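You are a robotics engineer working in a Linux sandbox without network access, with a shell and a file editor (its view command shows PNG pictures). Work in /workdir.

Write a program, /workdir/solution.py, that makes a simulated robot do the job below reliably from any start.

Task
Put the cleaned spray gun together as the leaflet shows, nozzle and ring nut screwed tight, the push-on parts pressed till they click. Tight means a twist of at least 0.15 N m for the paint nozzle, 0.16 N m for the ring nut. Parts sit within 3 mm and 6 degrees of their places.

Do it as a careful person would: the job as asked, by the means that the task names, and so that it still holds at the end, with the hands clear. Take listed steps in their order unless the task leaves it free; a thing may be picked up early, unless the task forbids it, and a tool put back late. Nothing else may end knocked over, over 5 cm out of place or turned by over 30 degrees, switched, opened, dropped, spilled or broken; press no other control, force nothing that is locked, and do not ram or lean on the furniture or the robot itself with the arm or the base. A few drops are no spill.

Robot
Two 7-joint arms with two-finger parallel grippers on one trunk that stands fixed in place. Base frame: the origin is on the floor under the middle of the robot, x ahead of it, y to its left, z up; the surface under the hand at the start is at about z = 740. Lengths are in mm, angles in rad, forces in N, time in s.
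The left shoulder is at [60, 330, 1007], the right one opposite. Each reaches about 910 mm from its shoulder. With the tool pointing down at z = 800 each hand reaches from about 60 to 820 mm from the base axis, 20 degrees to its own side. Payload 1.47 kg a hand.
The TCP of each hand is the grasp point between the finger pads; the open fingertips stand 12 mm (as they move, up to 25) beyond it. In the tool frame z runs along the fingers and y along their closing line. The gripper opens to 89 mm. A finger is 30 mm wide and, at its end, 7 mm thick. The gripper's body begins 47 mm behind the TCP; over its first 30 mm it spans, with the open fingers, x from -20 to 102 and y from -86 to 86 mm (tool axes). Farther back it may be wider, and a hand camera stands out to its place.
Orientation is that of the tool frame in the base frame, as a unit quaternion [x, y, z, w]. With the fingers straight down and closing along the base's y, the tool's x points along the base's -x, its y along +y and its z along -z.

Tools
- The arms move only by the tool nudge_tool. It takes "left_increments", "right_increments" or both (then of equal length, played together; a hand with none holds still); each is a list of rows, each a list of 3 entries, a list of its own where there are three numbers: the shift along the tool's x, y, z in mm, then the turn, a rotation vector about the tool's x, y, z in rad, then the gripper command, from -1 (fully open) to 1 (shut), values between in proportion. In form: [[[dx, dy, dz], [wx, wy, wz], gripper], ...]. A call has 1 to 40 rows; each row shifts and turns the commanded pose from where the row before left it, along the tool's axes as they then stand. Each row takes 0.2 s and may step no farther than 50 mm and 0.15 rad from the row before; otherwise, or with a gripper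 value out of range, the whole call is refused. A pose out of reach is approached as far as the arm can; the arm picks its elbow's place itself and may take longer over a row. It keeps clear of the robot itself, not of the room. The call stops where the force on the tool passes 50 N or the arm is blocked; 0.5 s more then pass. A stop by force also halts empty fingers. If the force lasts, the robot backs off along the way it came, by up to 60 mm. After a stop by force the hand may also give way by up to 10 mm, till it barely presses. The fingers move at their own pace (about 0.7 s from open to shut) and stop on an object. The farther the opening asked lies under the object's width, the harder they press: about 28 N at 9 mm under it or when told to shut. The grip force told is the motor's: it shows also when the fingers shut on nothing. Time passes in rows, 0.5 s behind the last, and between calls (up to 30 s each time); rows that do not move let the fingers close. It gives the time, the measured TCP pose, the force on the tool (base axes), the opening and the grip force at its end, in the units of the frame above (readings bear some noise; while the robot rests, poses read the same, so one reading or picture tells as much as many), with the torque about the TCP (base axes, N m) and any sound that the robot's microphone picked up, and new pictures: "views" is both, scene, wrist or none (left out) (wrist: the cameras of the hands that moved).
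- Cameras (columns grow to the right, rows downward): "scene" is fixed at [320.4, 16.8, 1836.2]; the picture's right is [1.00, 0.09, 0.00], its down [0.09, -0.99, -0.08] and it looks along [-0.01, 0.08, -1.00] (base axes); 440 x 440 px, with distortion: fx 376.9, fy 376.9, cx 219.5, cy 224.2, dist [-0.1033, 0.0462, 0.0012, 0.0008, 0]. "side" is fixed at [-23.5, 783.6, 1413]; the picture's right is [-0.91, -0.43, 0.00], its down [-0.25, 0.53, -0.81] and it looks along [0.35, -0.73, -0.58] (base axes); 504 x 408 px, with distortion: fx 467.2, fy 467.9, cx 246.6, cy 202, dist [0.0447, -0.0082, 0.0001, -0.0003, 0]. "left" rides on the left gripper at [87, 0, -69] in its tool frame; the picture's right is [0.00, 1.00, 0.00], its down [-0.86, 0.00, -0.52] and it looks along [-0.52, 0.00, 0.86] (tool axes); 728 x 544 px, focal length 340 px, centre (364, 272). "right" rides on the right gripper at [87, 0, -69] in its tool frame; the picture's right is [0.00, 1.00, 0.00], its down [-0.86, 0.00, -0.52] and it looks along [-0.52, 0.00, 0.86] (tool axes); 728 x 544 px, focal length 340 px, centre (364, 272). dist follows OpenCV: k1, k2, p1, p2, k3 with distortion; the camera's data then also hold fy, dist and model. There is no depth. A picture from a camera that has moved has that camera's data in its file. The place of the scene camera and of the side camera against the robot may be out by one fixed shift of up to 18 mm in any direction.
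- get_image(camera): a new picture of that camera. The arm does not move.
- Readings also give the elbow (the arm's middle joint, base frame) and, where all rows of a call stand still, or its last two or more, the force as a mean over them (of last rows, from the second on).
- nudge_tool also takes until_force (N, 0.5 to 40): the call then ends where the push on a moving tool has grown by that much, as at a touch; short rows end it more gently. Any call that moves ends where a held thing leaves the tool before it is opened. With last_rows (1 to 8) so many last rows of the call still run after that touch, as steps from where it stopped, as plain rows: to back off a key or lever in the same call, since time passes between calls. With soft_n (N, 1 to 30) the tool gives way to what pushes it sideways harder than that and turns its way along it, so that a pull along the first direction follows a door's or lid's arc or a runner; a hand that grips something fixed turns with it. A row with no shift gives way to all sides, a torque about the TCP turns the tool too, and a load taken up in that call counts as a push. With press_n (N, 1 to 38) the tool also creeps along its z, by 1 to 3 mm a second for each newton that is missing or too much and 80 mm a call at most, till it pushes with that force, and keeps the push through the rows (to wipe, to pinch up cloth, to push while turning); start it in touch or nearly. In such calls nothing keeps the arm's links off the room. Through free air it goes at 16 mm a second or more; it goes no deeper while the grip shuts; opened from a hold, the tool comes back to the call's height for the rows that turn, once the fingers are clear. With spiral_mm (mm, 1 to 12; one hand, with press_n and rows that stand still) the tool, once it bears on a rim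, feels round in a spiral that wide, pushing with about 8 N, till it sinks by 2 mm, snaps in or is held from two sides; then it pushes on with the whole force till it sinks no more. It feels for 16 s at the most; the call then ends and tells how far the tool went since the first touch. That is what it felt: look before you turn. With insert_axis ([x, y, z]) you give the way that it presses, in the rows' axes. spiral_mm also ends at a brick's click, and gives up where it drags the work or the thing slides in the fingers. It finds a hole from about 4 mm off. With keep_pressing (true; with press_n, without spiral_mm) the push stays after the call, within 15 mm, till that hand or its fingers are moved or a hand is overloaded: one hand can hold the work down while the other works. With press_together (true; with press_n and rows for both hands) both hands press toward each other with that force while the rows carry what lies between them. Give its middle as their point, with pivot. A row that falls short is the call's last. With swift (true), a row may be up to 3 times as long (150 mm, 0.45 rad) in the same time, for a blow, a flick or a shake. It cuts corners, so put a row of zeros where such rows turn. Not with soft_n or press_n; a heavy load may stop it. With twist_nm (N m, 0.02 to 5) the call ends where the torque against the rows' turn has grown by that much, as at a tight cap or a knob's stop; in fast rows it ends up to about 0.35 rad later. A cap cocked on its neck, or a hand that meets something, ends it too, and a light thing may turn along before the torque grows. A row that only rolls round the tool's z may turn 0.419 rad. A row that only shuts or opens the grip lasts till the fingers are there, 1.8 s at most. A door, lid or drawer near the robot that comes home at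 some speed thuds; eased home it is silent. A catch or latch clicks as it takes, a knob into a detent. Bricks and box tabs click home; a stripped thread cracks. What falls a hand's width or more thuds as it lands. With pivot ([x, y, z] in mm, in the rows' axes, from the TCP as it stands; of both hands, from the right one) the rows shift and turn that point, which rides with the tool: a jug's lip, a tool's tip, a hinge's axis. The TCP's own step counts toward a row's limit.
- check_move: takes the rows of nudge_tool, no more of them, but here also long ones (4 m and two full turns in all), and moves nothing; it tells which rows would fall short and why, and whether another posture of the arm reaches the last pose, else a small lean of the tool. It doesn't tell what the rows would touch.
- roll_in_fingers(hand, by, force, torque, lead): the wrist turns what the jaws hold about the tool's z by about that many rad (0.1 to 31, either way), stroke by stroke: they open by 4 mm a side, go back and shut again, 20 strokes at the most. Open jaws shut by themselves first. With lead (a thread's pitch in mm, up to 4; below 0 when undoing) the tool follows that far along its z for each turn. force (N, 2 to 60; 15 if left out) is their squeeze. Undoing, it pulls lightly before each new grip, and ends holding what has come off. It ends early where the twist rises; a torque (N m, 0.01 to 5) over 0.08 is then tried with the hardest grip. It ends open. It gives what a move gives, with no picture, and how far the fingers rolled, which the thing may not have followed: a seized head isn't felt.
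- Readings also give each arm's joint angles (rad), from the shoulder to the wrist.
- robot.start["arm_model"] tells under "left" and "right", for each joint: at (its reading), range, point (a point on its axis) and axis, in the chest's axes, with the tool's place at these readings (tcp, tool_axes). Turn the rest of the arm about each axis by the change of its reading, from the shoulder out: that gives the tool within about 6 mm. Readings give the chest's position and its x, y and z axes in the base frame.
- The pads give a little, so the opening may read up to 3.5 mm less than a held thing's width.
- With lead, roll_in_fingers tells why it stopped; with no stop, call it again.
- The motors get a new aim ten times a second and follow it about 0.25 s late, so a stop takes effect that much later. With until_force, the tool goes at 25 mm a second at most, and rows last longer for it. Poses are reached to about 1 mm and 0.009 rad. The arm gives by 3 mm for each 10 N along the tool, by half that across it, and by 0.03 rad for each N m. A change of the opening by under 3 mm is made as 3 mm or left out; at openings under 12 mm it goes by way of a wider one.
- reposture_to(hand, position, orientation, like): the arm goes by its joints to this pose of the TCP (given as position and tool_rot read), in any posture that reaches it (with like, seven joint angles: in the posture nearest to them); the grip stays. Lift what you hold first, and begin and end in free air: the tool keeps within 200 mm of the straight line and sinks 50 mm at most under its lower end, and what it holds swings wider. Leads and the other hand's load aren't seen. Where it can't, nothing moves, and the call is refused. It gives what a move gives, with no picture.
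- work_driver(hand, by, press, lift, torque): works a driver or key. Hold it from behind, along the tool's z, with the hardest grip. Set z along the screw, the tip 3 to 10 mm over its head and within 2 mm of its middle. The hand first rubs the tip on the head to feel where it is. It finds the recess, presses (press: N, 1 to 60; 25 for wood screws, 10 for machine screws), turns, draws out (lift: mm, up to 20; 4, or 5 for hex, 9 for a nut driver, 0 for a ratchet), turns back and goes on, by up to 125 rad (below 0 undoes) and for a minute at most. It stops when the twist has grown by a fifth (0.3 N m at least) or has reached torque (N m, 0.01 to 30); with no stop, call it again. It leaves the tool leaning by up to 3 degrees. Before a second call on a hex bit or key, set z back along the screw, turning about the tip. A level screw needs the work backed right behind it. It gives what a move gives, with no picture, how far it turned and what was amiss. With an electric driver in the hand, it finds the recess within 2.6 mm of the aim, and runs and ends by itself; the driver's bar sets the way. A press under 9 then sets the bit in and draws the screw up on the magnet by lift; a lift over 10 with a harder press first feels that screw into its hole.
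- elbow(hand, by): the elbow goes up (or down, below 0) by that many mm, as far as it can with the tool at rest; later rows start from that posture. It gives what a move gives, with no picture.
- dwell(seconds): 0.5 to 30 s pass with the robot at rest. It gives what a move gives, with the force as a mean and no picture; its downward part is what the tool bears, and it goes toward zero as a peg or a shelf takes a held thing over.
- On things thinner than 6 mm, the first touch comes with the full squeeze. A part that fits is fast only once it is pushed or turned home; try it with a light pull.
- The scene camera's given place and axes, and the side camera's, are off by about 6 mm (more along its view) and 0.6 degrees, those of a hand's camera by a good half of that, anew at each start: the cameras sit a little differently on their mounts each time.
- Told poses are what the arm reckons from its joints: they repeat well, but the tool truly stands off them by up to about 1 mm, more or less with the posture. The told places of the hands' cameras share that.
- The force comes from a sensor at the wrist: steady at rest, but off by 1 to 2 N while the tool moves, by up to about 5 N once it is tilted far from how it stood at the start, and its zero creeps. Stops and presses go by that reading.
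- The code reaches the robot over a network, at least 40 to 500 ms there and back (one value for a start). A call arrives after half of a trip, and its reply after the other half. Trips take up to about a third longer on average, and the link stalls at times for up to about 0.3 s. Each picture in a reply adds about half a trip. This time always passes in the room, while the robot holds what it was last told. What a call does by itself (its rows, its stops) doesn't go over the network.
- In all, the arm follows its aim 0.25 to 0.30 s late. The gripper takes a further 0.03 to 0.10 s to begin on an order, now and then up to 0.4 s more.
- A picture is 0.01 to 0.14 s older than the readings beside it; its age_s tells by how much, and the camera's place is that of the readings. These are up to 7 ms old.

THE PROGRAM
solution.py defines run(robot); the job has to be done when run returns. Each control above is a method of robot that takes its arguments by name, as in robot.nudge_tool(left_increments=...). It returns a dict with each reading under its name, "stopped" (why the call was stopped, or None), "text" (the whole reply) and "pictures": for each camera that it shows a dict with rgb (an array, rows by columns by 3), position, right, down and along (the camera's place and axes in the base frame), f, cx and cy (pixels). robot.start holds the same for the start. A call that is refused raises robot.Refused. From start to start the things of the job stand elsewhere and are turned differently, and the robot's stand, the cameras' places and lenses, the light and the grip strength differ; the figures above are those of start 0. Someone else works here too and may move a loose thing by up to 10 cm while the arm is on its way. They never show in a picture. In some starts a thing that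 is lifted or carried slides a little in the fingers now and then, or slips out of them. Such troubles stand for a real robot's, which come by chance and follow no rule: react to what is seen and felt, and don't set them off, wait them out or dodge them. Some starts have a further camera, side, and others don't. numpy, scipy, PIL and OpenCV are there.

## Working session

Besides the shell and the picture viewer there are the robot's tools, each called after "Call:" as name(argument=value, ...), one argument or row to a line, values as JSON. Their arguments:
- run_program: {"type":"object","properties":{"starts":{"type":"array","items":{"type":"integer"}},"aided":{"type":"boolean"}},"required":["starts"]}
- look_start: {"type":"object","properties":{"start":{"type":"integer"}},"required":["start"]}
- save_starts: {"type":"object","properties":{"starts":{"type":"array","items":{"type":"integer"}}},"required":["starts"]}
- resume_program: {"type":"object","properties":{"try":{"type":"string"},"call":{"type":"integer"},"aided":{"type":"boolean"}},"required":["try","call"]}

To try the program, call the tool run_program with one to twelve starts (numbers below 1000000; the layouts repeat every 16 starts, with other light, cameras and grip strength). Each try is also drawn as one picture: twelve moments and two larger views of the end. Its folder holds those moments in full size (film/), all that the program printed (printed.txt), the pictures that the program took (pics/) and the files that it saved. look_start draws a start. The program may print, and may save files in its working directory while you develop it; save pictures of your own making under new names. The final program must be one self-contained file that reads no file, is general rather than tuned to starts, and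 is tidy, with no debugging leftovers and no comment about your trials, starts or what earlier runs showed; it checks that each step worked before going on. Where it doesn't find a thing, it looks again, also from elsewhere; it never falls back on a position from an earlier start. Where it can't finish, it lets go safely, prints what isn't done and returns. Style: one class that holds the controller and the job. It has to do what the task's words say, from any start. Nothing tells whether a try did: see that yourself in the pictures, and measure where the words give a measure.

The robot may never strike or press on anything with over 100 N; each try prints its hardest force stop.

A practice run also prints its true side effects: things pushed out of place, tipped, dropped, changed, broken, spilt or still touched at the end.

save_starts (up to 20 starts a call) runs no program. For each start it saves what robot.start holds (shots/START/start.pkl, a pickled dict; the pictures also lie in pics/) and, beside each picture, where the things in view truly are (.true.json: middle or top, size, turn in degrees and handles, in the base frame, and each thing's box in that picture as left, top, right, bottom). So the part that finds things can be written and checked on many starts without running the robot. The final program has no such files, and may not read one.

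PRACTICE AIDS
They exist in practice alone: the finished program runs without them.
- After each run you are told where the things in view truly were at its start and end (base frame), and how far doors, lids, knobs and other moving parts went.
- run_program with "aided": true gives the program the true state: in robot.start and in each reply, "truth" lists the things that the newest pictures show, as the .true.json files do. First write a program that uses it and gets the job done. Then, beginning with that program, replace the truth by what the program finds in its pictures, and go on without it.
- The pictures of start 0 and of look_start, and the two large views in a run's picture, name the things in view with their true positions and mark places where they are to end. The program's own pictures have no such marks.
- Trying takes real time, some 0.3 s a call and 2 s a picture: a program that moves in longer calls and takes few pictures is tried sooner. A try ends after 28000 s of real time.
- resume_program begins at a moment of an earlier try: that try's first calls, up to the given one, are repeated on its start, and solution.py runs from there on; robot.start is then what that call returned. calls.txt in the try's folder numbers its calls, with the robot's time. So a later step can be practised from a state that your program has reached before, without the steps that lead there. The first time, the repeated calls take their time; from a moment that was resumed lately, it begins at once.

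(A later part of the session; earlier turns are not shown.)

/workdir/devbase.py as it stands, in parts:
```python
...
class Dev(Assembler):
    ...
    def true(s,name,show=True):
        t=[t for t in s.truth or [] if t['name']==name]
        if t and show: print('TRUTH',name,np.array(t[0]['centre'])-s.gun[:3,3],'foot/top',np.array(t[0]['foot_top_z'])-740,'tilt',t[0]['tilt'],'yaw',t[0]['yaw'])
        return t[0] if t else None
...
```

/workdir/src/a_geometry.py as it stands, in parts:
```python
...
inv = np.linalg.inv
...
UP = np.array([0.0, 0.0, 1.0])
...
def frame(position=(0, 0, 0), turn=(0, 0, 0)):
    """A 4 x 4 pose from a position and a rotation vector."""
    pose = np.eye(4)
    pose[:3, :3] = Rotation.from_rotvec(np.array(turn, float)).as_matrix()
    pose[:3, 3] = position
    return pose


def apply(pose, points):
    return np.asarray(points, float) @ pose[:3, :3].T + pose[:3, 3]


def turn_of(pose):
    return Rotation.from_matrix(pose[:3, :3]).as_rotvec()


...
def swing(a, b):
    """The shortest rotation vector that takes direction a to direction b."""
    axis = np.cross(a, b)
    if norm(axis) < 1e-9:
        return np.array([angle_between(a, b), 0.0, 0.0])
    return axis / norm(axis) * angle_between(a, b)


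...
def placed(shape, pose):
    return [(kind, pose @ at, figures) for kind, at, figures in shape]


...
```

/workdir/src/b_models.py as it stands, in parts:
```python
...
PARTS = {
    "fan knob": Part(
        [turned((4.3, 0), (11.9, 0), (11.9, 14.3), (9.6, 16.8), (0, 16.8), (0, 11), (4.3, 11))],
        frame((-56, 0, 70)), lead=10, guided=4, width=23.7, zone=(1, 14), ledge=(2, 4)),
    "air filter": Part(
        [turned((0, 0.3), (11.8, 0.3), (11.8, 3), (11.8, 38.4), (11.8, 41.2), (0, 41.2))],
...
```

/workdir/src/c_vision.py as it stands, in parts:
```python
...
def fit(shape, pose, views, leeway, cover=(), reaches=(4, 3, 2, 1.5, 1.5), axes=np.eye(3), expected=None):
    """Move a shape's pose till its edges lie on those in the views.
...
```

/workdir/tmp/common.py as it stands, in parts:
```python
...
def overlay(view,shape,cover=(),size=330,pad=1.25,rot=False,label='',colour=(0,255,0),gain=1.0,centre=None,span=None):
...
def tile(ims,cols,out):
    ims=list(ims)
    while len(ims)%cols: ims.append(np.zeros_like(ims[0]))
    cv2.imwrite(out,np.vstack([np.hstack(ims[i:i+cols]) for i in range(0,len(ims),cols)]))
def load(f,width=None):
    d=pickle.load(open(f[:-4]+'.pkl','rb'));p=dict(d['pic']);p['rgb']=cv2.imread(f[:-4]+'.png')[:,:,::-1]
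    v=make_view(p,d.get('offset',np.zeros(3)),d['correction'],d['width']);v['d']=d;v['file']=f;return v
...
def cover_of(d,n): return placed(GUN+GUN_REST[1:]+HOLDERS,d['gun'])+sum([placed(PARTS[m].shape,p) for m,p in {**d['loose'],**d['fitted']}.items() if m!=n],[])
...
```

```bash
cd /workdir && ./f 041 170 | grep -v -e track -e 'CMP held' | head -220
```

```text
===== nozzle seal t=474 real=0
  SEARCH ['nozzle seal']
   candidate nozzle seal 1.07 [-85.28 280.66   7.7 ] [-0. -0.  1.]
   candidate nozzle seal 0.44 [-147.62  281.04   16.87] [ 0. -0.  1.]
   touched -0.3844937419665939 [-1.  -0.3  0. ]
   >> nudge_tool stopped in row 5 (left hand): the held thing left the tool
move left False [474.42 -40.49 930.83] [ 1.64 -0.24 -1.36] [-0.8 -0.5  0.1]  stopped in row 5 (left hand): the held thing left the tool[0.6, 0.328, 0.143, 1.731, -0.052, 
  TRUE seat miss [3.63 0.12 5.25] tilt 25 yaw -111.0
  seat nozzle seal score 0.59 height 1.6 tilt 2.6 [0.17 0.35] yaw 0.1
   pushed 0.9 [-3.1  1.7  7.2] False
  TRUE seat miss [2.63 0.12 4.25] tilt 21 yaw -112.0
  seat nozzle seal score 0.55 height 2.1 tilt 1.7 [-0.07 -0.06] yaw 0.0
  TRUE seat miss [2.63 0.12 4.25] tilt 21 yaw -112.0
  seat nozzle seal score 0.58 height 4.8 tilt 21.6 [-0.64  0.11] yaw 0.6
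SETBACK nozzle seal it doesn't sit in its place
  plan nozzle seal right direct True lean 7 az -11 held [-12.52   0.    22.53] [ 0.26 -0.   -0.97] 3.9s
  CMP located nozzle seal err [-2.18  0.09  0.46] tilt est 21.6 true 21.0
  CMP gripped w=30.5 s0=0.52 nozzle seal err [-1.58 -0.06  0.33] tilt est 21.2 true 20.0
   >> nudge_tool the right tool went since the first touch: [-0.6, 0.3, -2.7] | stopped in row 2 (right hand): it sank and bears again, or is held from two sides
  SLID [ 0.35 -0.05 -1.16] 12.7 deg
   inserted to 4.5 of 7 [-0.1 -1.2 -0.7]
  TRUE seat miss [1.63 0.12 3.25] tilt 16 yaw -116.0
  seat nozzle seal score 0.64 height 4.7 tilt 3.5 [-0.14  0.16] yaw -0.0
   pushed 0.2 [-2.2 -0.6  7.4] False
  TRUE seat miss [ 1.63  0.12 -0.75] tilt 0 yaw -113.0
  seat nozzle seal score 0.70 height -0.0 tilt 0.8 [-0.29 -0.43] yaw 0.0
===== paint nozzle t=610 real=71
  plan paint nozzle left direct True lean 29 az -47 held [-10.06   0.    23.69] [ 0.87 -0.   -0.5 ] 2.3s
  CMP located paint nozzle err [-1.15 -1.54  1.52] tilt est 90.1 true 90.0
  CMP gripped w=30.0 s0=0.42 paint nozzle err [ 0.15 -2.38  1.61] tilt est 90.0 true 90.0
   >> nudge_tool the left tool went since the first touch: [-0.6, 0.4, -1.1] | stopped in row 2 (left hand): it sank and bears again, or is held from two sides
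  SLID [ 0.04  0.06 -0.26] 3.1 deg
   inserted to 4.9 of 4.7 [ 0.1 -0.5 -0.6]
SETBACK paint nozzle it doesn't go on
   >> nudge_tool the left tool went since the first touch: [-0.6, 0.4, -1.3] | stopped in row 2 (left hand): it sank and bears again, or is held from two sides
  SLID [ 0.01  0.09 -0.  ] 3.7 deg
   inserted to 4.9 of 4.7 [-0.1 -0.7 -0.1]
SETBACK paint nozzle it doesn't go on
   >> nudge_tool the left tool went since the first touch: [-1.3, -0.4, -2.5]
  SLID [-0.72 -0.08 -1.72] 1.7 deg
   inserted to 4.8 of 4.7 [-3.  -1.2  6.4]
SETBACK paint nozzle it doesn't go on
   >> nudge_tool the left tool went since the first touch: [-2.2, 1.3, -3.1] | stopped in row 2 (left hand): it sank and bears again, or is held from two sides
   inserted to 4.7 of 4.7 [ 0.9 -0.9 -1.5]
  TRUE seat miss [1.63 0.12 2.02] tilt 0 yaw 62.0
  seat paint nozzle score 0.51 height 3.1 tilt 1.2 [-0.11  0.38] yaw 0.0
   >> roll_in_fingers fingers rolled: 13.998 | strokes: 6
   >> roll_in_fingers fingers rolled: 5.027 | strokes: 4 | stopped: the twist at the wrist rose to the torque asked for
  TRUE seat miss [ 1.63  0.12 -0.98] tilt 0 yaw 45.0
  seat paint nozzle score 0.48 height 0.4 tilt 0.9 [0.15 0.04] yaw 0.0
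===== air baffle t=855 real=240
  plan air baffle right direct True lean 0 az 90 held [ 0.    0.   25.27] [ 0. -0. -1.] 1.4s
  CMP located air baffle err [-1.82 -0.25  0.74] tilt est 0.0 true 0.0
  CMP gripped w=40.8 s0=0.54 air baffle err [-1.82 -0.15  0.91] tilt est 0.1 true 0.0
   inserted to 0.5 of 2 [-0.5 -0.4  0.1]
  TRUE seat miss [ 2.63  1.12 -0.78] tilt 0 yaw -178.0
  seat air baffle score 0.65 height -1.0 tilt 0.4 [-0.04  0.45] yaw -0.0
===== air cap t=903 real=265
  plan air cap left direct True lean 0 az 0 held [ 0.   0.  34.3] [ 0. -0. -1.] 1.7s
  CMP located air cap err [-1.61 -0.94  0.58] tilt est 0.0 true 0.0
  CMP gripped w=35.5 s0=0.24 air cap err [ 3.22 -0.43  4.83] tilt est 0.2 true 0.0
  SLID [-2.8  -0.61  0.32] 0.9 deg
  SLID [-1.44 -0.    3.08] 1.8 deg
   inserted to 1.2 of 2.5 [-0.9 -0.7  0.8]
  TRUE seat miss [ 1.63  0.12 -0.58] tilt 0 yaw 88.0
  seat air cap score 0.45 height 0.5 tilt 0.3 [0.   0.09] yaw -2.1
===== ring nut t=946 real=289
  plan ring nut left direct True lean 0 az -30 held [ 0.    0.   28.04] [ 0. -0. -1.] 0.4s
  CMP located ring nut err [-1.88 -0.6   0.99] tilt est 0.0 true 0.0
  CMP gripped w=53.5 s0=0.33 ring nut err [-1.68  0.06  0.28] tilt est 0.2 true 0.0
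   inserted to 6.9 of 8 [-1.1 -0.2  0. ]
  TRUE seat miss [1.63 0.12 5.37] tilt 0 yaw -99.0
  seat ring nut score 0.56 height 5.5 tilt 1.0 [-0.21  0.14] yaw 0.0
   >> roll_in_fingers fingers rolled: 13.998 | strokes: 6
   >> roll_in_fingers fingers rolled: 4.032 | strokes: 4 | stopped: the twist at the wrist rose to the torque asked for
  TRUE seat miss [1.63 0.12 0.37] tilt 0 yaw -95.0
  seat ring nut score 0.61 height -0.2 tilt 0.4 [0.29 0.02] yaw 0.0
===== cup gasket t=1073 real=342
  plan cup gasket right direct True lean 0 az 0 held [ 0.    2.5  50.08] [ 0. -1.  0.] 1.6s
  CMP located cup gasket err [-1.53 -1.78  0.88] tilt est 92.2 true 90.0
  CMP gripped w=5.2 s0=0.54 cup gasket err [-0.91 -1.59  1.45] tilt est 92.2 true 91.0
move right False [ 353.55 -120.4   795.88] [ 6.89  3.96 15.92] [ 1.1 -2.6 28.5]   [0.122, -0.033, 0.508, 2.59, -0.031, 0.592, 0.667]
SETBACK cup gasket the hand didn't get there
  SLID [ 0.46  1.08 -0.52] 1.3 deg
   >> nudge_tool stopped in row 5 (right hand): the force on the tool passed its limit at 50 N (the readings are from after the stop)
move right False [ 353.55 -120.4   795.88] [-5.95 -3.91 11.48] [-1.1 -1.   1.1]  stopped in row 5 (right hand): the force on the tool passed its limit at 50 N (the readin
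SETBACK cup gasket the hand didn't get there
move right False [ 353.55 -120.4   795.88] [3.64 2.23 9.21] [-2.1 -3.7 18.7]   [0.117, -0.014, 0.513, 2.587, -0.049, 0.6, 0.682]
SETBACK cup gasket the hand didn't get there
  SLID [ -6.6   -0.39 -11.82] 0.4 deg
  SLID [-0.61  0.21 -1.  ] 0.6 deg
SETBACK cup gasket it can't be put on as it is held
  SEARCH ['cup gasket']
   candidate cup gasket 1.07 [-131.54  -83.47   28.93] [ 0.01  1.   -0.01]
   candidate cup gasket 0.09 [  50.9  -284.58   37.23] [ 0.03 -1.    0.01]
  plan cup gasket right direct True lean 1 az -0 held [ 0.    2.5  50.08] [ 0. -1.  0.] 0.4s
  CMP located cup gasket err [-1.24 -0.56  1.84] tilt est 90.3 true 90.0
  CMP gripped w=4.0 s0=0.59 cup gasket err [-1.16 -1.07  1.11] tilt est 90.1 true 91.0
   inserted to 9.9 of 9.5 [-0.6 -0.3  0. ]
SETBACK cup gasket it doesn't go on
   inserted to 10.5 of 9.5 [-0.4 -1.4 -0.1]
SETBACK cup gasket it doesn't go on
   inserted to 10.4 of 9.5 [-0.8 -0.3 -0.2]
SETBACK cup gasket it doesn't go on
   inserted to 10.2 of 9.5 [-0.7 -1.2  0.3]
SETBACK cup gasket it doesn't go on
   inserted to 10.2 of 9.5 [-0.4 -1.3  0.1]
SETBACK cup gasket it doesn't go on
   inserted to 10.7 of 9.5 [-0.7 -1.   0.2]
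SETBACK cup gasket it doesn't go on
   inserted to 9.5 of 9.5 [-0.4 -0.5 -0.3]
SETBACK cup gasket it doesn't go on
   inserted to 10.5 of 9.5 [-0.8 -1.3  0. ]
SETBACK cup gasket it doesn't go on
   inserted to 5.8 of 9.5 [-0.6 -1.6 -0.5]
  TRUE seat miss [ 1.46 -6.58 -1.88] tilt 90 yaw -1.0
  seat cup gasket score 0.69 height 6.5 tilt 1.3 [-0.03  0.09] yaw 0.0
   pushed 0.2 [ -6.9 -35.3   8.5] False
   pushed 0.7 [ -7.  -34.9   8.6] False
  TRUE seat miss [ 1.46  0.42 -1.88] tilt 90 yaw 0.0
  seat cup gasket score 0.71 height 0.1 tilt 0.4 [ 0.06 -0.18] yaw -0.0
===== suction tube t=1288 real=494
  plan suction tube right direct True lean 0 az -90 held [-44.     0.    21.37] [ 1. -0. -0.] 0.3s
  CMP located suction tube err [-1.22 -0.05  0.4 ] tilt est 90.1 true 90.0
  CMP gripped w=9.5 s0=0.76 suction tube err [-1.91  0.3  -0.03] tilt est 90.0 true 90.0
   >> nudge_tool the right tool went since the first touch: [-0.7, 1.5, -2.1]
  SLID [ 0.72  0.5  -5.79] 5.2 deg
   inserted to 0.9 of 5 [-8.6 -9.9  1.6]
   >> nudge_tool heard: snap
   pushed 1.4 [ -9.9 -17.8   3.1] True
  TRUE seat miss [ 1.35 -0.08 -0.88] tilt 90 yaw 0.0
  seat suction tube score 0.74 height 0.3 tilt 0.1 [-0.09  0.27] yaw 0.0
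  TRUE seat miss [ 1.35 -0.08 -0.88] tilt 90 yaw 0.0
  seat suction tube score 0.72 height 0.4 tilt 0.2 [0.03 0.37] yaw 0.0
===== tube strainer t=1346 real=524
  plan tube strainer right direct True lean 30 az -89 held [ 1.17  0.   29.23] [ 0.87 -0.   -0.5 ] 0.6s
  CMP located tube strainer err [-1.69  0.01  0.91] tilt est 90.2 true 90.0
  CMP gripped w=20.8 s0=0.52 tube strainer err [-2.02  0.35  1.03] tilt est 90.3 true 90.0
   inserted to 0.5 of 4 [ 0.3 -0.6 -0.3]
   >> nudge_tool heard: snap
   pushed 2.3 [ -1.7 -15.    0.9] True
  TRUE seat miss [ 1.23  0.17 -0.88] tilt 90 yaw 178.0
  seat tube strainer score 0.24 height 0.1 tilt 0.8 [-0.03  0.07] yaw 0.0
  TRUE seat miss [ 1.23  0.17 -0.88] tilt 90 yaw 178.0
  seat tube strainer score 0.30 height 0.2 tilt 0.9 [0.08 0.16] yaw -0.0
  TRUE seat miss [ 1.23  0.17 -0.88] tilt 90 yaw 178.0
  seat tube strainer score 0.32 height 0.1 tilt 0.7 [0.19 0.07] yaw -0.0
  TRUE seat miss [ 1.23  0.17 -0.88] tilt 90 yaw 178.0
  seat tube strainer score 0.34 height 0.1 tilt 1.6 [ 0.21 -0.37] yaw 0.3
END t=1421 real=562
```

```bash
cd /workdir && ./lg 041 200 | sed -n '/===== cup gasket/,/===== suction/p' | grep -v -e watch -e track | tail -120 | cut -c1-150
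```

```text
===== cup gasket t=1073 real=342
CHECKPOINT gasket 604 1075.2
  plan cup gasket right direct True lean 0 az 0 held [ 0.    2.5  50.08] [ 0. -1.  0.] 1.6s
  CMP located cup gasket err [-1.53 -1.78  0.88] tilt est 92.2 true 90.0
  CMP gripped w=5.2 s0=0.54 cup gasket err [-0.91 -1.59  1.45] tilt est 92.2 true 91.0
  CMP held w=5.2 s0=0.54 cup gasket err [-0.86 -2.24  2.35] tilt est 92.3 true 91.0
move right False [ 353.55 -120.4   795.88] [ 6.89  3.96 15.92] [ 1.1 -2.6 28.5]   [0.122, -0.033, 0.508, 2.59, -0.031, 0.592, 0.667]
SETBACK cup gasket the hand didn't get there
  SLID [ 0.46  1.08 -0.52] 1.3 deg
  CMP held w=5.2 s0=0.54 cup gasket err [ 4.7  -0.64 -6.13] tilt est 92.7 true 86.0
   >> nudge_tool stopped in row 5 (right hand): the force on the tool passed its limit at 50 N (the readings are from after the stop)
move right False [ 353.55 -120.4   795.88] [-5.95 -3.91 11.48] [-1.1 -1.   1.1]  stopped in row 5 (right hand): the force on the tool passed its limit
SETBACK cup gasket the hand didn't get there
  CMP held w=4.8 s0=0.54 cup gasket err [ 3.89 -1.67 -8.44] tilt est 93.3 true 87.0
move right False [ 353.55 -120.4   795.88] [3.64 2.23 9.21] [-2.1 -3.7 18.7]   [0.117, -0.014, 0.513, 2.587, -0.049, 0.6, 0.682]
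SETBACK cup gasket the hand didn't get there
  SLID [ -6.6   -0.39 -11.82] 0.4 deg
  CMP held w=5.5 s0=0.54 cup gasket err [-1.52  0.35  0.37] tilt est 93.3 true 84.0
  SLID [-0.61  0.21 -1.  ] 0.6 deg
  CMP held w=5.5 s0=0.54 cup gasket err [ 1.21  0.08 -4.8 ] tilt est 93.7 true 83.0
   >> nudge_tool STOP3
move right False [ 356.19 -120.26  790.59] [0.3  0.2  8.33] [-0.9 -1.  -0.6] {'until_force': 3} STOP3 [0.11, -0.003, 0.518, 2.601, -0.07, 0.569, 0.702
SETBACK cup gasket it can't be put on as it is held
  SEARCH ['cup gasket']
   candidate cup gasket 1.07 [-131.54  -83.47   28.93] [ 0.01  1.   -0.01]
   candidate cup gasket 0.09 [  50.9  -284.58   37.23] [ 0.03 -1.    0.01]
  plan cup gasket right direct True lean 1 az -0 held [ 0.    2.5  50.08] [ 0. -1.  0.] 0.4s
  CMP located cup gasket err [-1.24 -0.56  1.84] tilt est 90.3 true 90.0
  CMP gripped w=4.0 s0=0.59 cup gasket err [-1.16 -1.07  1.11] tilt est 90.1 true 91.0
  CMP held w=4.0 s0=0.59 cup gasket err [-1.6  -0.69  1.12] tilt est 90.2 true 91.0
  CMP held w=4.0 s0=0.59 cup gasket err [-1.68  0.62  1.72] tilt est 89.9 true 91.0
  CMP held w=4.0 s0=0.59 cup gasket err [-1.59  1.21  1.01] tilt est 89.9 true 91.0
   >> nudge_tool STOP10
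move right False [ 472.48 -120.21  891.66] [-0.22 -4.83  0.13] [-0.6 -0.3  0. ] {'until_force': 2.5} STOP10 [0.288, 0.068, 0.175, 2.194, -0.017, 0.876
  CMP held w=4.0 s0=0.59 cup gasket err [-1.84  0.52  0.77] tilt est 89.9 true 91.0
   inserted to 9.9 of 9.5 [-0.6 -0.3  0. ]
SETBACK cup gasket it doesn't go on
  CMP held w=4.0 s0=0.59 cup gasket err [-1.7   1.41  1.9 ] tilt est 89.9 true 91.0
  CMP held w=4.0 s0=0.59 cup gasket err [-2.    0.86  1.52] tilt est 90.4 true 91.0
  CMP held w=4.0 s0=0.59 cup gasket err [-2.65  0.72  1.57] tilt est 89.9 true 91.0
   >> nudge_tool STOP9
move right False [ 472.3  -120.7   891.59] [-0.16 -4.73 -0.34] [-0.4 -1.4 -0.1] {'until_force': 2.5} STOP9 [0.286, 0.066, 0.176, 2.196, -0.019, 0.876,
  CMP held w=4.0 s0=0.59 cup gasket err [-2.18  1.08  1.72] tilt est 89.9 true 91.0
   inserted to 10.5 of 9.5 [-0.4 -1.4 -0.1]
SETBACK cup gasket it doesn't go on
  CMP held w=4.0 s0=0.59 cup gasket err [-1.88  1.25  1.44] tilt est 90.4 true 91.0
  CMP held w=4.0 s0=0.59 cup gasket err [-1.81  1.32  1.4 ] tilt est 89.9 true 91.0
  CMP held w=4.0 s0=0.59 cup gasket err [-2.15  0.58  0.66] tilt est 89.9 true 91.0
  CMP held w=4.0 s0=0.59 cup gasket err [-2.15  1.63  0.9 ] tilt est 90.4 true 91.0
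   >> nudge_tool STOP8
move right False [ 471.82 -120.37  891.59] [ 0.29 -4.72  0.38] [-0.8 -0.3 -0.2] {'until_force': 2.5} STOP8 [0.286, 0.061, 0.178, 2.204, -0.021, 0.866,
  CMP held w=4.0 s0=0.59 cup gasket err [-1.83  1.26  0.82] tilt est 89.9 true 91.0
   inserted to 10.4 of 9.5 [-0.8 -0.3 -0.2]
SETBACK cup gasket it doesn't go on
  CMP held w=4.0 s0=0.59 cup gasket err [-2.29  1.35  1.76] tilt est 89.9 true 91.0
  CMP held w=4.0 s0=0.59 cup gasket err [-2.3  0.7  1.6] tilt est 89.9 true 91.0
  CMP held w=4.0 s0=0.59 cup gasket err [-2.19  0.78  1.03] tilt est 90.4 true 91.0
   >> nudge_tool STOP8
move right False [ 472.44 -120.63  891.55] [ 0.07 -5.07  0.15] [-0.7 -1.2  0.3] {'until_force': 2.5} STOP8 [0.283, 0.068, 0.178, 2.194, -0.014, 0.878,
  CMP held w=4.0 s0=0.59 cup gasket err [-1.71  1.21  1.77] tilt est 90.1 true 91.0
   inserted to 10.2 of 9.5 [-0.7 -1.2  0.3]
SETBACK cup gasket it doesn't go on
  CMP held w=4.0 s0=0.59 cup gasket err [-2.6   1.08  0.95] tilt est 90.2 true 91.0
  CMP held w=4.0 s0=0.59 cup gasket err [-2.32  1.2   1.73] tilt est 90.1 true 91.0
  CMP held w=4.0 s0=0.59 cup gasket err [-1.74  1.52  1.5 ] tilt est 89.7 true 91.0
   >> nudge_tool STOP9
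move right False [ 472.37 -120.57  891.54] [-0.29 -4.98 -0.25] [-0.4 -1.3  0.1] {'until_force': 2.5} STOP9 [0.281, 0.066, 0.18, 2.197, -0.012, 0.876, 
  CMP held w=4.0 s0=0.59 cup gasket err [-2.22  1.4   1.74] tilt est 90.2 true 91.0
   inserted to 10.2 of 9.5 [-0.4 -1.3  0.1]
SETBACK cup gasket it doesn't go on
  CMP held w=4.0 s0=0.59 cup gasket err [-1.86  1.4   1.68] tilt est 90.2 true 91.0
  CMP held w=4.0 s0=0.59 cup gasket err [-1.78  0.93  1.56] tilt est 90.2 true 91.0
  CMP held w=4.0 s0=0.59 cup gasket err [-1.89  1.58  1.76] tilt est 90.2 true 91.0
   >> nudge_tool STOP9
move right False [ 472.37 -121.26  891.6 ] [-0.22 -3.89  0.24] [-0.7 -1.   0.2] {'until_force': 2.5} STOP9 [0.281, 0.07, 0.182, 2.192, -0.023, 0.881, 
  CMP held w=4.0 s0=0.59 cup gasket err [-1.57  0.96  1.78] tilt est 89.7 true 91.0
   inserted to 10.7 of 9.5 [-0.7 -1.   0.2]
SETBACK cup gasket it doesn't go on
  CMP held w=4.0 s0=0.59 cup gasket err [-2.29  0.71  1.84] tilt est 89.7 true 91.0
  CMP held w=4.0 s0=0.59 cup gasket err [-2.38  1.02  1.67] tilt est 90.2 true 91.0
  CMP held w=4.0 s0=0.59 cup gasket err [-1.74  1.68  1.52] tilt est 90.2 true 91.0
   >> nudge_tool STOP9
move right False [ 472.47 -120.33  891.59] [ 0.15 -4.2   0.21] [-0.4 -0.5 -0.3] {'until_force': 2.5} STOP9 [0.278, 0.068, 0.183, 2.194, -0.012, 0.876,
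  CMP held w=4.0 s0=0.59 cup gasket err [-1.9   1.18  1.05] tilt est 90.2 true 91.0
   inserted to 9.5 of 9.5 [-0.4 -0.5 -0.3]
SETBACK cup gasket it doesn't go on
  CMP held w=4.0 s0=0.59 cup gasket err [-1.61  0.74  0.94] tilt est 90.2 true 91.0
  CMP held w=4.0 s0=0.59 cup gasket err [-1.62  0.78  1.02] tilt est 89.7 true 91.0
  CMP held w=4.0 s0=0.59 cup gasket err [-2.31  1.16  1.94] tilt est 90.2 true 91.0
   >> nudge_tool STOP9
move right False [ 472.44 -120.87  891.67] [ 0.71 -5.3   0.15] [-0.8 -1.3  0. ] {'until_force': 2.5} STOP9 [0.276, 0.068, 0.183, 2.194, -0.012, 0.876,
  CMP held w=4.0 s0=0.59 cup gasket err [-2.13  1.12  0.93] tilt est 90.2 true 91.0
   inserted to 10.5 of 9.5 [-0.8 -1.3  0. ]
SETBACK cup gasket it doesn't go on
  CMP held w=4.0 s0=0.59 cup gasket err [-1.92  1.67  1.71] tilt est 90.2 true 91.0
  CMP held w=4.0 s0=0.59 cup gasket err [-2.63  0.72  1.49] tilt est 89.7 true 92.0
  CMP held w=4.0 s0=0.59 cup gasket err [-1.92  0.97  1.51] tilt est 90.3 true 91.0
   >> nudge_tool STOP11
move right False [ 472.68 -120.2   891.62] [ 0.7  -1.09  0.67] [-0.6 -1.6 -0.5] {'until_force': 2.5} STOP11 [0.279, 0.073, 0.19, 2.187, -0.014, 0.878,
  CMP held w=4.0 s0=0.59 cup gasket err [-2.01  0.81  1.31] tilt est 90.2 true 91.0
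   inserted to 5.8 of 9.5 [-0.6 -1.6 -0.5]
  TRUE seat miss [ 1.46 -6.58 -1.88] tilt 90 yaw -1.0
  seat cup gasket score 0.69 height 6.5 tilt 1.3 [-0.03  0.09] yaw 0.0
   >> nudge_tool STOP15
move right False [ 473.58 -129.72  857.04] [-0.37 -2.27 -0.37] [-0.8 -1.8 -0.4] {'until_force': 2.5} STOP15 [0.304, 0.124, 0.143, 2.236, -0.024, 0.785
   pushed 0.2 [ -6.9 -35.3   8.5] False
   >> nudge_tool STOP16
move right False [ 473.58 -129.72  857.04] [-0.1  -2.19  0.1 ] [-0.3 -1.4 -0.3] {'until_force': 2.5} STOP16 [0.302, 0.124, 0.141, 2.236, -0.014, 0.785
   pushed 0.7 [ -7.  -34.9   8.6] False
  TRUE seat miss [ 1.46  0.42 -1.88] tilt 90 yaw 0.0
  seat cup gasket score 0.71 height 0.1 tilt 0.4 [ 0.06 -0.18] yaw -0.0
===== suction tube t=1288 real=494
```

```bash
cd /workdir && ls runs/041_start3/ runs/041_start3/my | grep -i -e cap -e calls; head -c 1500 runs/041_start3/calls.txt | head -5; sed -n '538,560p' runs/041_start3/calls.txt | cut -c1-260; cat tmp/common.py
```

```text
calls.txt
155_overlook_cap.pkl
155_overlook_cap.png
156_approach_cap.pkl
156_approach_cap.png
157_approach_cap.pkl
157_approach_cap.png
158_close_on_cap.pkl
158_close_on_cap.png
159_pick_cap.pkl
159_pick_cap.png
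160_line_up_cap.pkl
160_line_up_cap.png
161_line_up_cap.pkl
161_line_up_cap.png
162_insert_cap.pkl
162_insert_cap.png
163_check_seat_cap.pkl
163_check_seat_cap.png
ck_cap.ck
1 0.9 s nudge_tool
2 4.3 s reposture_to
3 5.2 s nudge_tool
4 9.3 s reposture_to
5 9.5 s get_image
538 904.9 s dwell
539 907.1 s nudge_tool
540 909.7 s reposture_to
541 909.9 s check_move
542 912.8 s nudge_tool
543 914.1 s nudge_tool
544 914.2 s get_image
545 915.8 s nudge_tool
546 917.8 s nudge_tool
547 918.0 s get_image
548 919.4 s nudge_tool
549 919.5 s get_image
550 922.1 s nudge_tool
551 923.8 s nudge_tool
552 925.2 s nudge_tool
553 925.4 s get_image
554 926.9 s nudge_tool
555 927.1 s get_image
556 927.7 s check_move
557 931.8 s nudge_tool
558 932.0 s get_image
559 933.4 s nudge_tool
560 933.5 s get_image
import sys,pickle,time,glob,os
_src=''.join(open(f).read() for f in sorted(glob.glob('/workdir/src/[a-c]_*.py')))
exec(compile(_src,'src','exec'))
np.set_printoptions(suppress=True,precision=2,linewidth=170)
MOUNT0=frame((86.75,0,-69.45))@frame(turn=(0,-0.5435,0))@frame(turn=(0,0,np.pi/2))
def overlay(view,shape,cover=(),size=330,pad=1.25,rot=False,label='',colour=(0,255,0),gain=1.0,centre=None,span=None):
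    pts,px,n,w=outline(view,shape,cover,2.0)
    allp=project(view,surface(shape,8))[0]
    c=(allp.min(0)+allp.max(0))/2 if centre is None else centre;r=np.ptp(allp,axis=0).max()/2*pad if span is None else span
    s=size/(2*r)*(-1 if rot else 1)
    M=np.array([[s,0,size/2-s*c[0]],[0,s,size/2-s*c[1]]])
    im=cv2.warpAffine((255*(np.clip(view['rgb']/255,0,1))**(1/gain)).astype(np.uint8)[:,:,::-1],M,(size,size),flags=cv2.INTER_CUBIC)
    for p in px@M[:,:2].T+M[:,2]: cv2.circle(im,(int(round(p[0]*16)),int(round(p[1]*16))),12,colour,-1,cv2.LINE_AA,4)
    cv2.putText(im,label,(4,14),0,0.45,(0,255,255),1)
    return im
def tile(ims,cols,out):
    ims=list(ims)
    while len(ims)%cols: ims.append(np.zeros_like(ims[0]))
    cv2.imwrite(out,np.vstack([np.hstack(ims[i:i+cols]) for i in range(0,len(ims),cols)]))
def load(f,width=None):
    d=pickle.load(open(f[:-4]+'.pkl','rb'));p=dict(d['pic']);p['rgb']=cv2.imread(f[:-4]+'.png')[:,:,::-1]
    v=make_view(p,d.get('offset',np.zeros(3)),d['correction'],d['width']);v['d']=d;v['file']=f;return v
def full(n): return [k for k in PARTS if k.split()[1]==n][0]
def truth_pose(t):
    n=t['name'];h=t['size'][2];c=np.array(t['centre'],float);yaw=radians(t['yaw'])
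    P=frame(c,(0,0,yaw))@frame(turn=(radians(t['tilt']),0,0)) if t['tilt']>45 else frame(c,(0,0,yaw))
    if n in('tube strainer','cup gasket'): P=P@frame(turn=(np.pi,0,0))
    return P@frame((0,0,-h/2))
def survey(d):
    vs=[load(f) for f in sorted(glob.glob(d+'/my/*survey.png'))];T={}
    for v in vs: T.update({t['name']:t for t in v['d']['truth']})
    return vs,T,vs[0]['d']['gun']
STARTS=sorted(glob.glob('/workdir/runs/02[12]_start*'))
def grey_of(v):
    g=v['d']['gun'];table=apply(g,list(product(range(-220,150,12),range(-390,440,12),[0])))
    table=table[in_sight(v,table,placed(GUN+GUN_REST+MATS,g))]
    return np.median(sample(v['rgb'],project(v,table)[0]),axis=0)
def cover_of(d,n): return placed(GUN+GUN_REST[1:]+HOLDERS,d['gun'])+sum([placed(PARTS[m].shape,p) for m,p in {**d['loose'],**d['fitted']}.items() if m!=n],[])
def loadt(f,grey=None):
    v=load(f);v['tints']=tints(v,v['d'].get('grey') if grey is None else grey);return v
```

```bash
cd /workdir && cat > tmp/t30.py <<'E'
exec(open('/workdir/tmp/common.py').read())
for f in ['157_approach_cap','158_close_on_cap','159_pick_cap']:
    v=load('runs/041_start3/my/'+f+'.png');d=v['d']
    print(f,v['tool'][:3,3],d['tool'][:3,3],d['width'],d['loose'].get('air cap',np.eye(4))[:3,3],turn_of(d['loose'].get('air cap',np.eye(4))),d['held'] and d['held'][1][:3,3],[t['centre'] for t in d['truth'] if t['name']=='air cap'])
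v=load('runs/041_start3/my/158_close_on_cap.png');d=v['d'];name='air cap';part=PARTS[name]
expected=inv(v['tool'])@d['loose'][name];print(expected)
middle, axis = apply(expected, np.mean(part.zone) * UP) * (1, 0, 1), expected[:3, 2]
expected = frame(middle, swing(axis, axis * (1,0,1))) @ frame(turn=turn_of(expected)) @ frame(-np.mean(part.zone) * UP);print(expected)
pose = fit(part.shape, v["tool"] @ expected, [v], (1, 0.5, 0.05, 0.005, 0.005, 0.02), cover_of(d,name),axes=v["tool"][:3, :3]);print(inv(v['tool'])@pose)
tile([overlay(v,placed(part.shape,p),size=400) for p in (v['tool']@expected,pose)],2,'tmp/o.png')
E
python3 tmp/t30.py
```

```text
157_approach_cap [643.12 277.17 798.91] [643.12 277.17 798.91] 45.2 [644.31 277.   740.87] [-0.   -0.    2.56] None [[646.0, 278.0, 761.0]]
158_close_on_cap [645.43 277.58 776.65] [645.43 277.58 776.65] 35.5 [644.39 277.05 740.88] [-0.    0.    2.55] None [[645.0, 278.0, 761.0]]
159_pick_cap [645.73 277.54 816.25] [645.73 277.54 816.25] 35.5 [0. 0. 0.] [0. 0. 0.] [ 2.81  0.07 31.53] [[645.0, 278.0, 801.0]]
[[-0.83 -0.56  0.   -1.08]
 [-0.56  0.83 -0.    0.57]
 [ 0.   -0.   -1.   35.77]
 [ 0.    0.    0.    1.  ]]
[[-0.83 -0.56  0.   -1.08]
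 [-0.56  0.83 -0.    0.  ]
 [-0.   -0.   -1.   35.77]
 [ 0.    0.    0.    1.  ]]
[[-0.83 -0.55 -0.   -1.97]
 [-0.55  0.83 -0.   -0.19]
 [ 0.   -0.   -1.   35.77]
 [ 0.    0.    0.    1.  ]]
```

```bash
cd /workdir && ls runs | tail -30; grep -l -r 'heard' runs/*/log.txt | head -30; for r in runs/02[4-7]*; do echo $r; grep -n -B12 -A6 'heard' $r/log.txt | cut -c1-170 | grep -A20 -B20 -i gasket | head -60; done
```

```text
021_start21
021_start22
021_start23
022_start24
022_start25
022_start26
022_start27
022_start28
022_start29
022_start30
022_start31
023_start3
024_start3
025_start3
026_start3
027_start3
028_start3
029_start3
030_start3
031_start3
032_start3
033_start3
034_start3
035_start3
036_start3
037_start3
038_start3
039_start3
040_start3
041_start3
runs/012_start3/log.txt
runs/013_start3/log.txt
runs/018_start3/log.txt
runs/023_start3/log.txt
runs/026_start3/log.txt
runs/027_start3/log.txt
runs/041_start3/log.txt
runs/024_start3
runs/025_start3
runs/026_start3
2-grip right 46 46.0 0.1 [-0.8 -0.8 -0.7]
3-move right True [ 473.61 -142.72  857.04] [-0.2   0.12  0.38] [-0.7 -0.9 -0.2]   
4-look right my/210_press_gasket
5-   >> nudge_tool stopped in row 15 (right hand): the force on the tool changed by as much as was asked; the commanded pose now lies on the row's line, as far along as t
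6-move right False [ 473.58 -129.72  857.04] [ 0.62 -3.12 -0.35] [-0.2 -1.8 -0.4] {'until_force': 2.5} stopped in row 15 (right hand): the force on the tool changed by as
7-   push [  0.82 -92.72 115.81] [-0.5 -3.3  0. ]
8-   push [  0.82 -92.62 115.81] [-0.5 -5.   0.1]
9-   push [  1.02 -92.52 115.81] [-0.8 -8.2  0.7]
10-   push [  1.02 -92.42 115.81] [-1.5 -9.6  1.4]
11-   push [  1.12 -92.42 115.81] [ -1.8 -11.2   1.9]
12-   push [  1.12 -92.32 115.81] [ -1.8 -12.7   2.1]
13-   push [  1.02 -92.32 115.71] [ -2.  -15.6   2.9]
14:   >> nudge_tool heard: snap
15-   push [  0.82 -91.62 116.41] [ -3.  -17.1   4.4]
16-move right True [ 474.19 -132.24  856.69] [-0.4  0.2  0.4] [-0.7 -1.9 -0.1]   
17-move right True [ 474.21 -138.24  856.69] [ 0.09 -0.7   0.3 ] [-0.6 -0.5 -0.3]   
18-move right True [ 474.52 -138.3   901.68] [-0.63 -0.04  0.1 ] [-0.2 -0.7 -0.5]   
19-grip right 66.9 66.8 0.1 [-0.5 -0.4 -0.5]
20-look right my/211_run_gasket
runs/027_start3
```

```bash
cd /workdir && ls runs/041_start3; cat runs/041_start3/printed.txt | head; ls; cat NOTES* notes* 2>/dev/null | head -50
```

```text
calls.txt
film
film.png
log.txt
my
pics
printed.txt
solution.py
nozzle seal it doesn't sit in its place | paint nozzle it doesn't go on | cup gasket the hand didn't get there | cup gasket it can't be put on as it is held | cup gasket it doesn't go on | END t=1421 real=562
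__pycache__
base.py
build.py
dev0.py
devbase.py
f
lg
lib.py
pics
runs
shots
solution.py
src
src_bak1
src_bak2
start0
tmp
```

```bash
cd /workdir && cat > tmp/t31.py <<'E'
import pickle,glob
for r in ['024','025','026','041']:
    for f in sorted(glob.glob(f'runs/{r}_start3/my/*.pkl')):
        if 'gasket' in f or 'tube' in f:
            d=pickle.load(open(f,'rb'))
            t=[t for t in d['truth'] or [] if t['name']=='cup gasket']
            if t and ('gasket' in f) and not 'line_up' in f and not 'insert' in f and not 'regroup' in f: print(r,f.split('/')[-1],{k:v for k,v in t[0].items() if k not in('name','box','size')},d['tool'][:3,0].round(1))
E
python3 tmp/t31.py; grep -n heard runs/041_start3/log.txt | cut -c1-200;  grep -n 'stopped in row 1[56]' runs/041_start3/log.txt | cut -c1-700
```

```text
024 209_overlook_gasket.pkl {'centre': [523.0, -317.0, 775.0], 'yaw': -180.0, 'tilt': 90, 'foot_top_z': [743.0, 806.0]} [0.9 0.  0.5]
024 210_run_gasket.pkl {'centre': [523.0, -317.0, 775.0], 'yaw': -180.0, 'tilt': 90, 'foot_top_z': [743.0, 806.0]} [ 1. -0. -0.]
024 211_run_gasket.pkl {'centre': [523.0, -317.0, 775.0], 'yaw': -180.0, 'tilt': 90, 'foot_top_z': [743.0, 806.0]} [ 1. -0. -0.]
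024 212_run_gasket.pkl {'centre': [523.0, -318.0, 775.0], 'yaw': 170.0, 'tilt': 91, 'foot_top_z': [743.0, 806.0]} [ 1.  0. -0.]
024 213_run_gasket.pkl {'centre': [523.0, -318.0, 820.0], 'yaw': 170.0, 'tilt': 91, 'foot_top_z': [789.0, 852.0]} [1. 0. 0.]
024 214_run_gasket.pkl {'centre': [476.0, -130.0, 840.0], 'yaw': 176.0, 'tilt': 90, 'foot_top_z': [808.0, 871.0]} [ 1. -0.  0.]
024 215_run_gasket.pkl {'centre': [475.0, -128.0, 839.0], 'yaw': 176.0, 'tilt': 90, 'foot_top_z': [807.0, 870.0]} [ 1. -0. -0.]
024 216_run_gasket.pkl {'centre': [534.0, -187.0, 754.0], 'yaw': 36.0, 'tilt': 11, 'foot_top_z': [743.0, 764.0]} [ 1. -0. -0.]
024 217_run_gasket.pkl {'centre': [532.0, -186.0, 752.0], 'yaw': 37.0, 'tilt': 18, 'foot_top_z': [737.0, 767.0]} [ 1. -0. -0.]
024 218_press_gasket.pkl {'centre': [532.0, -186.0, 752.0], 'yaw': 37.0, 'tilt': 18, 'foot_top_z': [737.0, 767.0]} [ 0. -1. -0.]
024 219_run_gasket.pkl {'centre': [532.0, -186.0, 752.0], 'yaw': 37.0, 'tilt': 18, 'foot_top_z': [737.0, 767.0]} [ 0. -1. -0.]
025 209_overlook_gasket.pkl {'centre': [523.0, -317.0, 775.0], 'yaw': -180.0, 'tilt': 90, 'foot_top_z': [743.0, 806.0]} [0.9 0.  0.5]
025 210_run_gasket.pkl {'centre': [523.0, -317.0, 775.0], 'yaw': -180.0, 'tilt': 90, 'foot_top_z': [743.0, 806.0]} [ 1.  0. -0.]
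025 211_run_gasket.pkl {'centre': [523.0, -317.0, 775.0], 'yaw': -180.0, 'tilt': 90, 'foot_top_z': [743.0, 806.0]} [ 1.  0. -0.]
025 212_run_gasket.pkl {'centre': [523.0, -317.0, 775.0], 'yaw': 173.0, 'tilt': 91, 'foot_top_z': [743.0, 806.0]} [ 1. -0.  0.]
025 213_run_gasket.pkl {'centre': [523.0, -318.0, 821.0], 'yaw': 173.0, 'tilt': 91, 'foot_top_z': [790.0, 853.0]} [ 1. -0.  0.]
025 214_run_gasket.pkl {'centre': [475.0, -130.0, 840.0], 'yaw': 170.0, 'tilt': 91, 'foot_top_z': [808.0, 871.0]} [ 1. -0. -0.]
025 215_run_gasket.pkl {'centre': [475.0, -121.0, 840.0], 'yaw': 178.0, 'tilt': 90, 'foot_top_z': [809.0, 872.0]} [ 1. -0. -0.]
025 216_run_gasket.pkl {'centre': [475.0, -122.0, 839.0], 'yaw': 179.0, 'tilt': 90, 'foot_top_z': [807.0, 871.0]} [ 1. -0. -0.]
025 217_run_gasket.pkl {'centre': [475.0, -122.0, 839.0], 'yaw': 179.0, 'tilt': 90, 'foot_top_z': [807.0, 871.0]} [ 1. -0. -0.]
025 218_press_gasket.pkl {'centre': [475.0, -122.0, 839.0], 'yaw': 179.0, 'tilt': 90, 'foot_top_z': [807.0, 871.0]} [ 0. -1. -0.]
025 219_run_gasket.pkl {'centre': [475.0, -116.0, 840.0], 'yaw': -180.0, 'tilt': 90, 'foot_top_z': [810.0, 869.0]} [ 0. -1. -0.]
026 209_run_gasket.pkl {'centre': [475.0, -116.0, 840.0], 'yaw': -180.0, 'tilt': 90, 'foot_top_z': [810.0, 869.0]} [ 0. -1. -0.]
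026 210_press_gasket.pkl {'centre': [475.0, -116.0, 840.0], 'yaw': -180.0, 'tilt': 90, 'foot_top_z': [810.0, 869.0]} [ 0. -1. -0.]
026 211_run_gasket.pkl {'centre': [475.0, -114.0, 840.0], 'yaw': 180.0, 'tilt': 90, 'foot_top_z': [811.0, 869.0]} [ 0. -1.  0.]
041 176_overlook_gasket.pkl {'centre': [523.0, -317.0, 775.0], 'yaw': -180.0, 'tilt': 90, 'foot_top_z': [743.0, 806.0]} [0.9 0.  0.5]
041 177_approach_gasket.pkl {'centre': [523.0, -317.0, 775.0], 'yaw': -180.0, 'tilt': 90, 'foot_top_z': [743.0, 806.0]} [1. 0. 0.]
041 178_approach_gasket.pkl {'centre': [523.0, -317.0, 775.0], 'yaw': -180.0, 'tilt': 90, 'foot_top_z': [743.0, 806.0]} [ 1. -0. -0.]
041 179_close_on_gasket.pkl {'centre': [523.0, -318.0, 775.0], 'yaw': 165.0, 'tilt': 91, 'foot_top_z': [743.0, 806.0]} [ 1. -0.  0.]
041 180_pick_gasket.pkl {'centre': [523.0, -317.0, 815.0], 'yaw': 165.0, 'tilt': 91, 'foot_top_z': [784.0, 847.0]} [ 1. -0.  0.]
041 184_lay_down_gasket.pkl {'centre': [350.0, -123.0, 769.0], 'yaw': -165.0, 'tilt': 83, 'foot_top_z': [730.0, 808.0]} [ 1. -0.  0.]
041 186_overlook_gasket.pkl {'centre': [343.0, -123.0, 768.0], 'yaw': 180.0, 'tilt': 90, 'foot_top_z': [732.0, 804.0]} [ 1. -0. -0.]
041 187_overlook_gasket.pkl {'centre': [343.0, -123.0, 768.0], 'yaw': 180.0, 'tilt': 90, 'foot_top_z': [732.0, 804.0]} [0.9 0.  0.5]
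041 188_overlook_gasket.pkl {'centre': [343.0, -123.0, 768.0], 'yaw': 180.0, 'tilt': 90, 'foot_top_z': [732.0, 804.0]} [ 1.  0. -0.]
041 189_overlook_gasket.pkl {'centre': [343.0, -123.0, 768.0], 'yaw': 180.0, 'tilt': 90, 'foot_top_z': [732.0, 804.0]} [ 1.  -0.   0.1]
041 190_approach_gasket.pkl {'centre': [343.0, -123.0, 768.0], 'yaw': 180.0, 'tilt': 90, 'foot_top_z': [732.0, 804.0]} [ 1. -0.  0.]
041 191_approach_gasket.pkl {'centre': [343.0, -123.0, 768.0], 'yaw': 180.0, 'tilt': 90, 'foot_top_z': [732.0, 804.0]} [ 1. -0. -0.]
041 192_close_on_gasket.pkl {'centre': [343.0, -123.0, 768.0], 'yaw': 177.0, 'tilt': 91, 'foot_top_z': [732.0, 804.0]} [ 1. -0. -0.]
041 193_pick_gasket.pkl {'centre': [343.0, -123.0, 808.0], 'yaw': 177.0, 'tilt': 91, 'foot_top_z': [773.0, 844.0]} [ 1. -0. -0.]
041 230_check_seat_gasket.pkl {'centre': [475.0, -121.0, 839.0], 'yaw': -1.0, 'tilt': 90, 'foot_top_z': [805.0, 874.0]} [-1.  0. -0.]
041 231_press_gasket.pkl {'centre': [475.0, -121.0, 839.0], 'yaw': -1.0, 'tilt': 90, 'foot_top_z': [805.0, 874.0]} [-0. -1. -0.]
041 232_press_gasket.pkl {'centre': [476.0, -114.0, 839.0], 'yaw': 0.0, 'tilt': 90, 'foot_top_z': [805.0, 874.0]} [ 0. -1.  0.]
041 233_check_seat_gasket.pkl {'centre': [475.0, -114.0, 839.0], 'yaw': 0.0, 'tilt': 90, 'foot_top_z': [806.0, 873.0]} [ 0. -1. -0.]
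394:   >> nudge_tool heard: snap
419:   >> nudge_tool heard: snap
360:   >> nudge_tool stopped in row 15 (right hand): the force on the tool changed by as much as was asked; the commanded pose now lies on the row's line, as far along as the tool got
361:move right False [ 473.58 -129.72  857.04] [-0.37 -2.27 -0.37] [-0.8 -1.8 -0.4] {'until_force': 2.5} stopped in row 15 (right hand): the force on the tool changed by as much as was asked; the commanded pose now lies on the row's line, as far along as the tool got [0.304, 0.124, 0.143, 2.236, -0.024, 0.785, 2.035]
363:   >> nudge_tool stopped in row 16 (right hand): the force on the tool changed by as much as was asked; the commanded pose now lies on the row's line, as far along as the tool got
364:move right False [ 473.58 -129.72  857.04] [-0.1  -2.19  0.1 ] [-0.3 -1.4 -0.3] {'until_force': 2.5} stopped in row 16 (right hand): the force on the tool changed by as much as was asked; the commanded pose now lies on the row's line, as far along as the tool got [0.302, 0.124, 0.141, 2.236, -0.014, 0.785, 2.019]
```

```bash
cd /workdir && ls tmp/*.png | head -80; cat > tmp/t32.py <<'E'
import json,glob
for s in sorted(glob.glob('shots/*'),key=lambda s:int(s.split('/')[1])):
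    T={}
    for f in glob.glob(s+'/**/*.true.json',recursive=True):
        j=json.load(open(f)); j=j if isinstance(j,list) else j.get('things',j)
        for t in j: T[t['name']]=t
    print(s,[(n.split()[-1],T[n].get('yaw'),T[n].get('tilt')) for n in T if any(k in n for k in ('gasket','gun','baffle','seal','filter','spring'))])
E
python3 tmp/t32.py
```

```text
tmp/a.png
tmp/b.png
tmp/o.png
tmp/scene0.png
tmp/scene1.png
tmp/scene2.png
tmp/scene3.png
shots/0 [('spring', 54.0, 0), ('seal', -90.0, 0), ('baffle', 82.0, 0), ('filter', 179.0, 0), ('cover', 57.0, 0), ('gasket', 180.0, 90)]
shots/1 [('spring', -30.0, 0), ('seal', -90.0, 0), ('baffle', 46.0, 0), ('filter', 101.0, 0), ('cover', 19.0, 0), ('gasket', 180.0, 90)]
shots/2 [('spring', 127.0, 0), ('seal', -90.0, 0), ('baffle', 30.0, 0), ('filter', -6.0, 0), ('cover', 126.0, 0), ('gasket', -180.0, 90)]
shots/3 [('spring', 81.0, 0), ('seal', -90.0, 0), ('baffle', -118.0, 0), ('filter', 96.0, 0), ('cover', 12.0, 0), ('gasket', -180.0, 90)]
shots/4 [('spring', -148.0, 0), ('seal', -90.0, 0), ('baffle', 97.0, 0), ('filter', -45.0, 0), ('cover', -106.0, 0), ('gasket', 180.0, 90)]
shots/5 [('spring', -71.0, 0), ('seal', -90.0, 0), ('baffle', -17.0, 0), ('filter', -103.0, 0), ('cover', 102.0, 0), ('gasket', -180.0, 90)]
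shots/6 [('spring', -157.0, 0), ('seal', -90.0, 0), ('baffle', 49.0, 0), ('filter', 32.0, 0), ('cover', -144.0, 0), ('gasket', 180.0, 90)]
shots/7 [('spring', 94.0, 0), ('seal', -90.0, 0), ('baffle', 58.0, 0), ('filter', 70.0, 0), ('cover', -179.0, 0), ('gasket', -180.0, 90)]
shots/8 [('spring', 63.0, 0), ('seal', -90.0, 0), ('baffle', -77.0, 0), ('filter', 109.0, 0), ('cover', 131.0, 0), ('gasket', -180.0, 90)]
shots/9 [('spring', -35.0, 0), ('seal', -90.0, 0), ('baffle', 50.0, 0), ('filter', -146.0, 0), ('cover', 30.0, 0), ('gasket', -180.0, 90)]
shots/10 [('spring', 77.0, 0), ('seal', -90.0, 0), ('baffle', -76.0, 0), ('filter', 2.0, 0), ('cover', 96.0, 0), ('gasket', 180.0, 90)]
shots/11 [('spring', -110.0, 0), ('seal', -90.0, 0), ('baffle', -53.0, 0), ('filter', -4.0, 0), ('cover', -165.0, 0), ('gasket', -180.0, 90)]
shots/12 [('spring', 69.0, 0), ('seal', -90.0, 0), ('baffle', -71.0, 0), ('filter', 152.0, 0), ('cover', -95.0, 0), ('gasket', -180.0, 90)]
shots/13 [('spring', -105.0, 0), ('seal', -90.0, 0), ('baffle', -97.0, 0), ('filter', 177.0, 0), ('cover', 77.0, 0), ('gasket', 180.0, 90)]
shots/14 [('spring', -120.0, 0), ('seal', -90.0, 0), ('baffle', -90.0, 15), ('filter', 37.0, 0), ('cover', 107.0, 0), ('gasket', 180.0, 90)]
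shots/15 [('spring', 144.0, 0), ('seal', -90.0, 0), ('baffle', -87.0, 0), ('filter', 172.0, 0), ('cover', 6.0, 0), ('gasket', -180.0, 90)]
```

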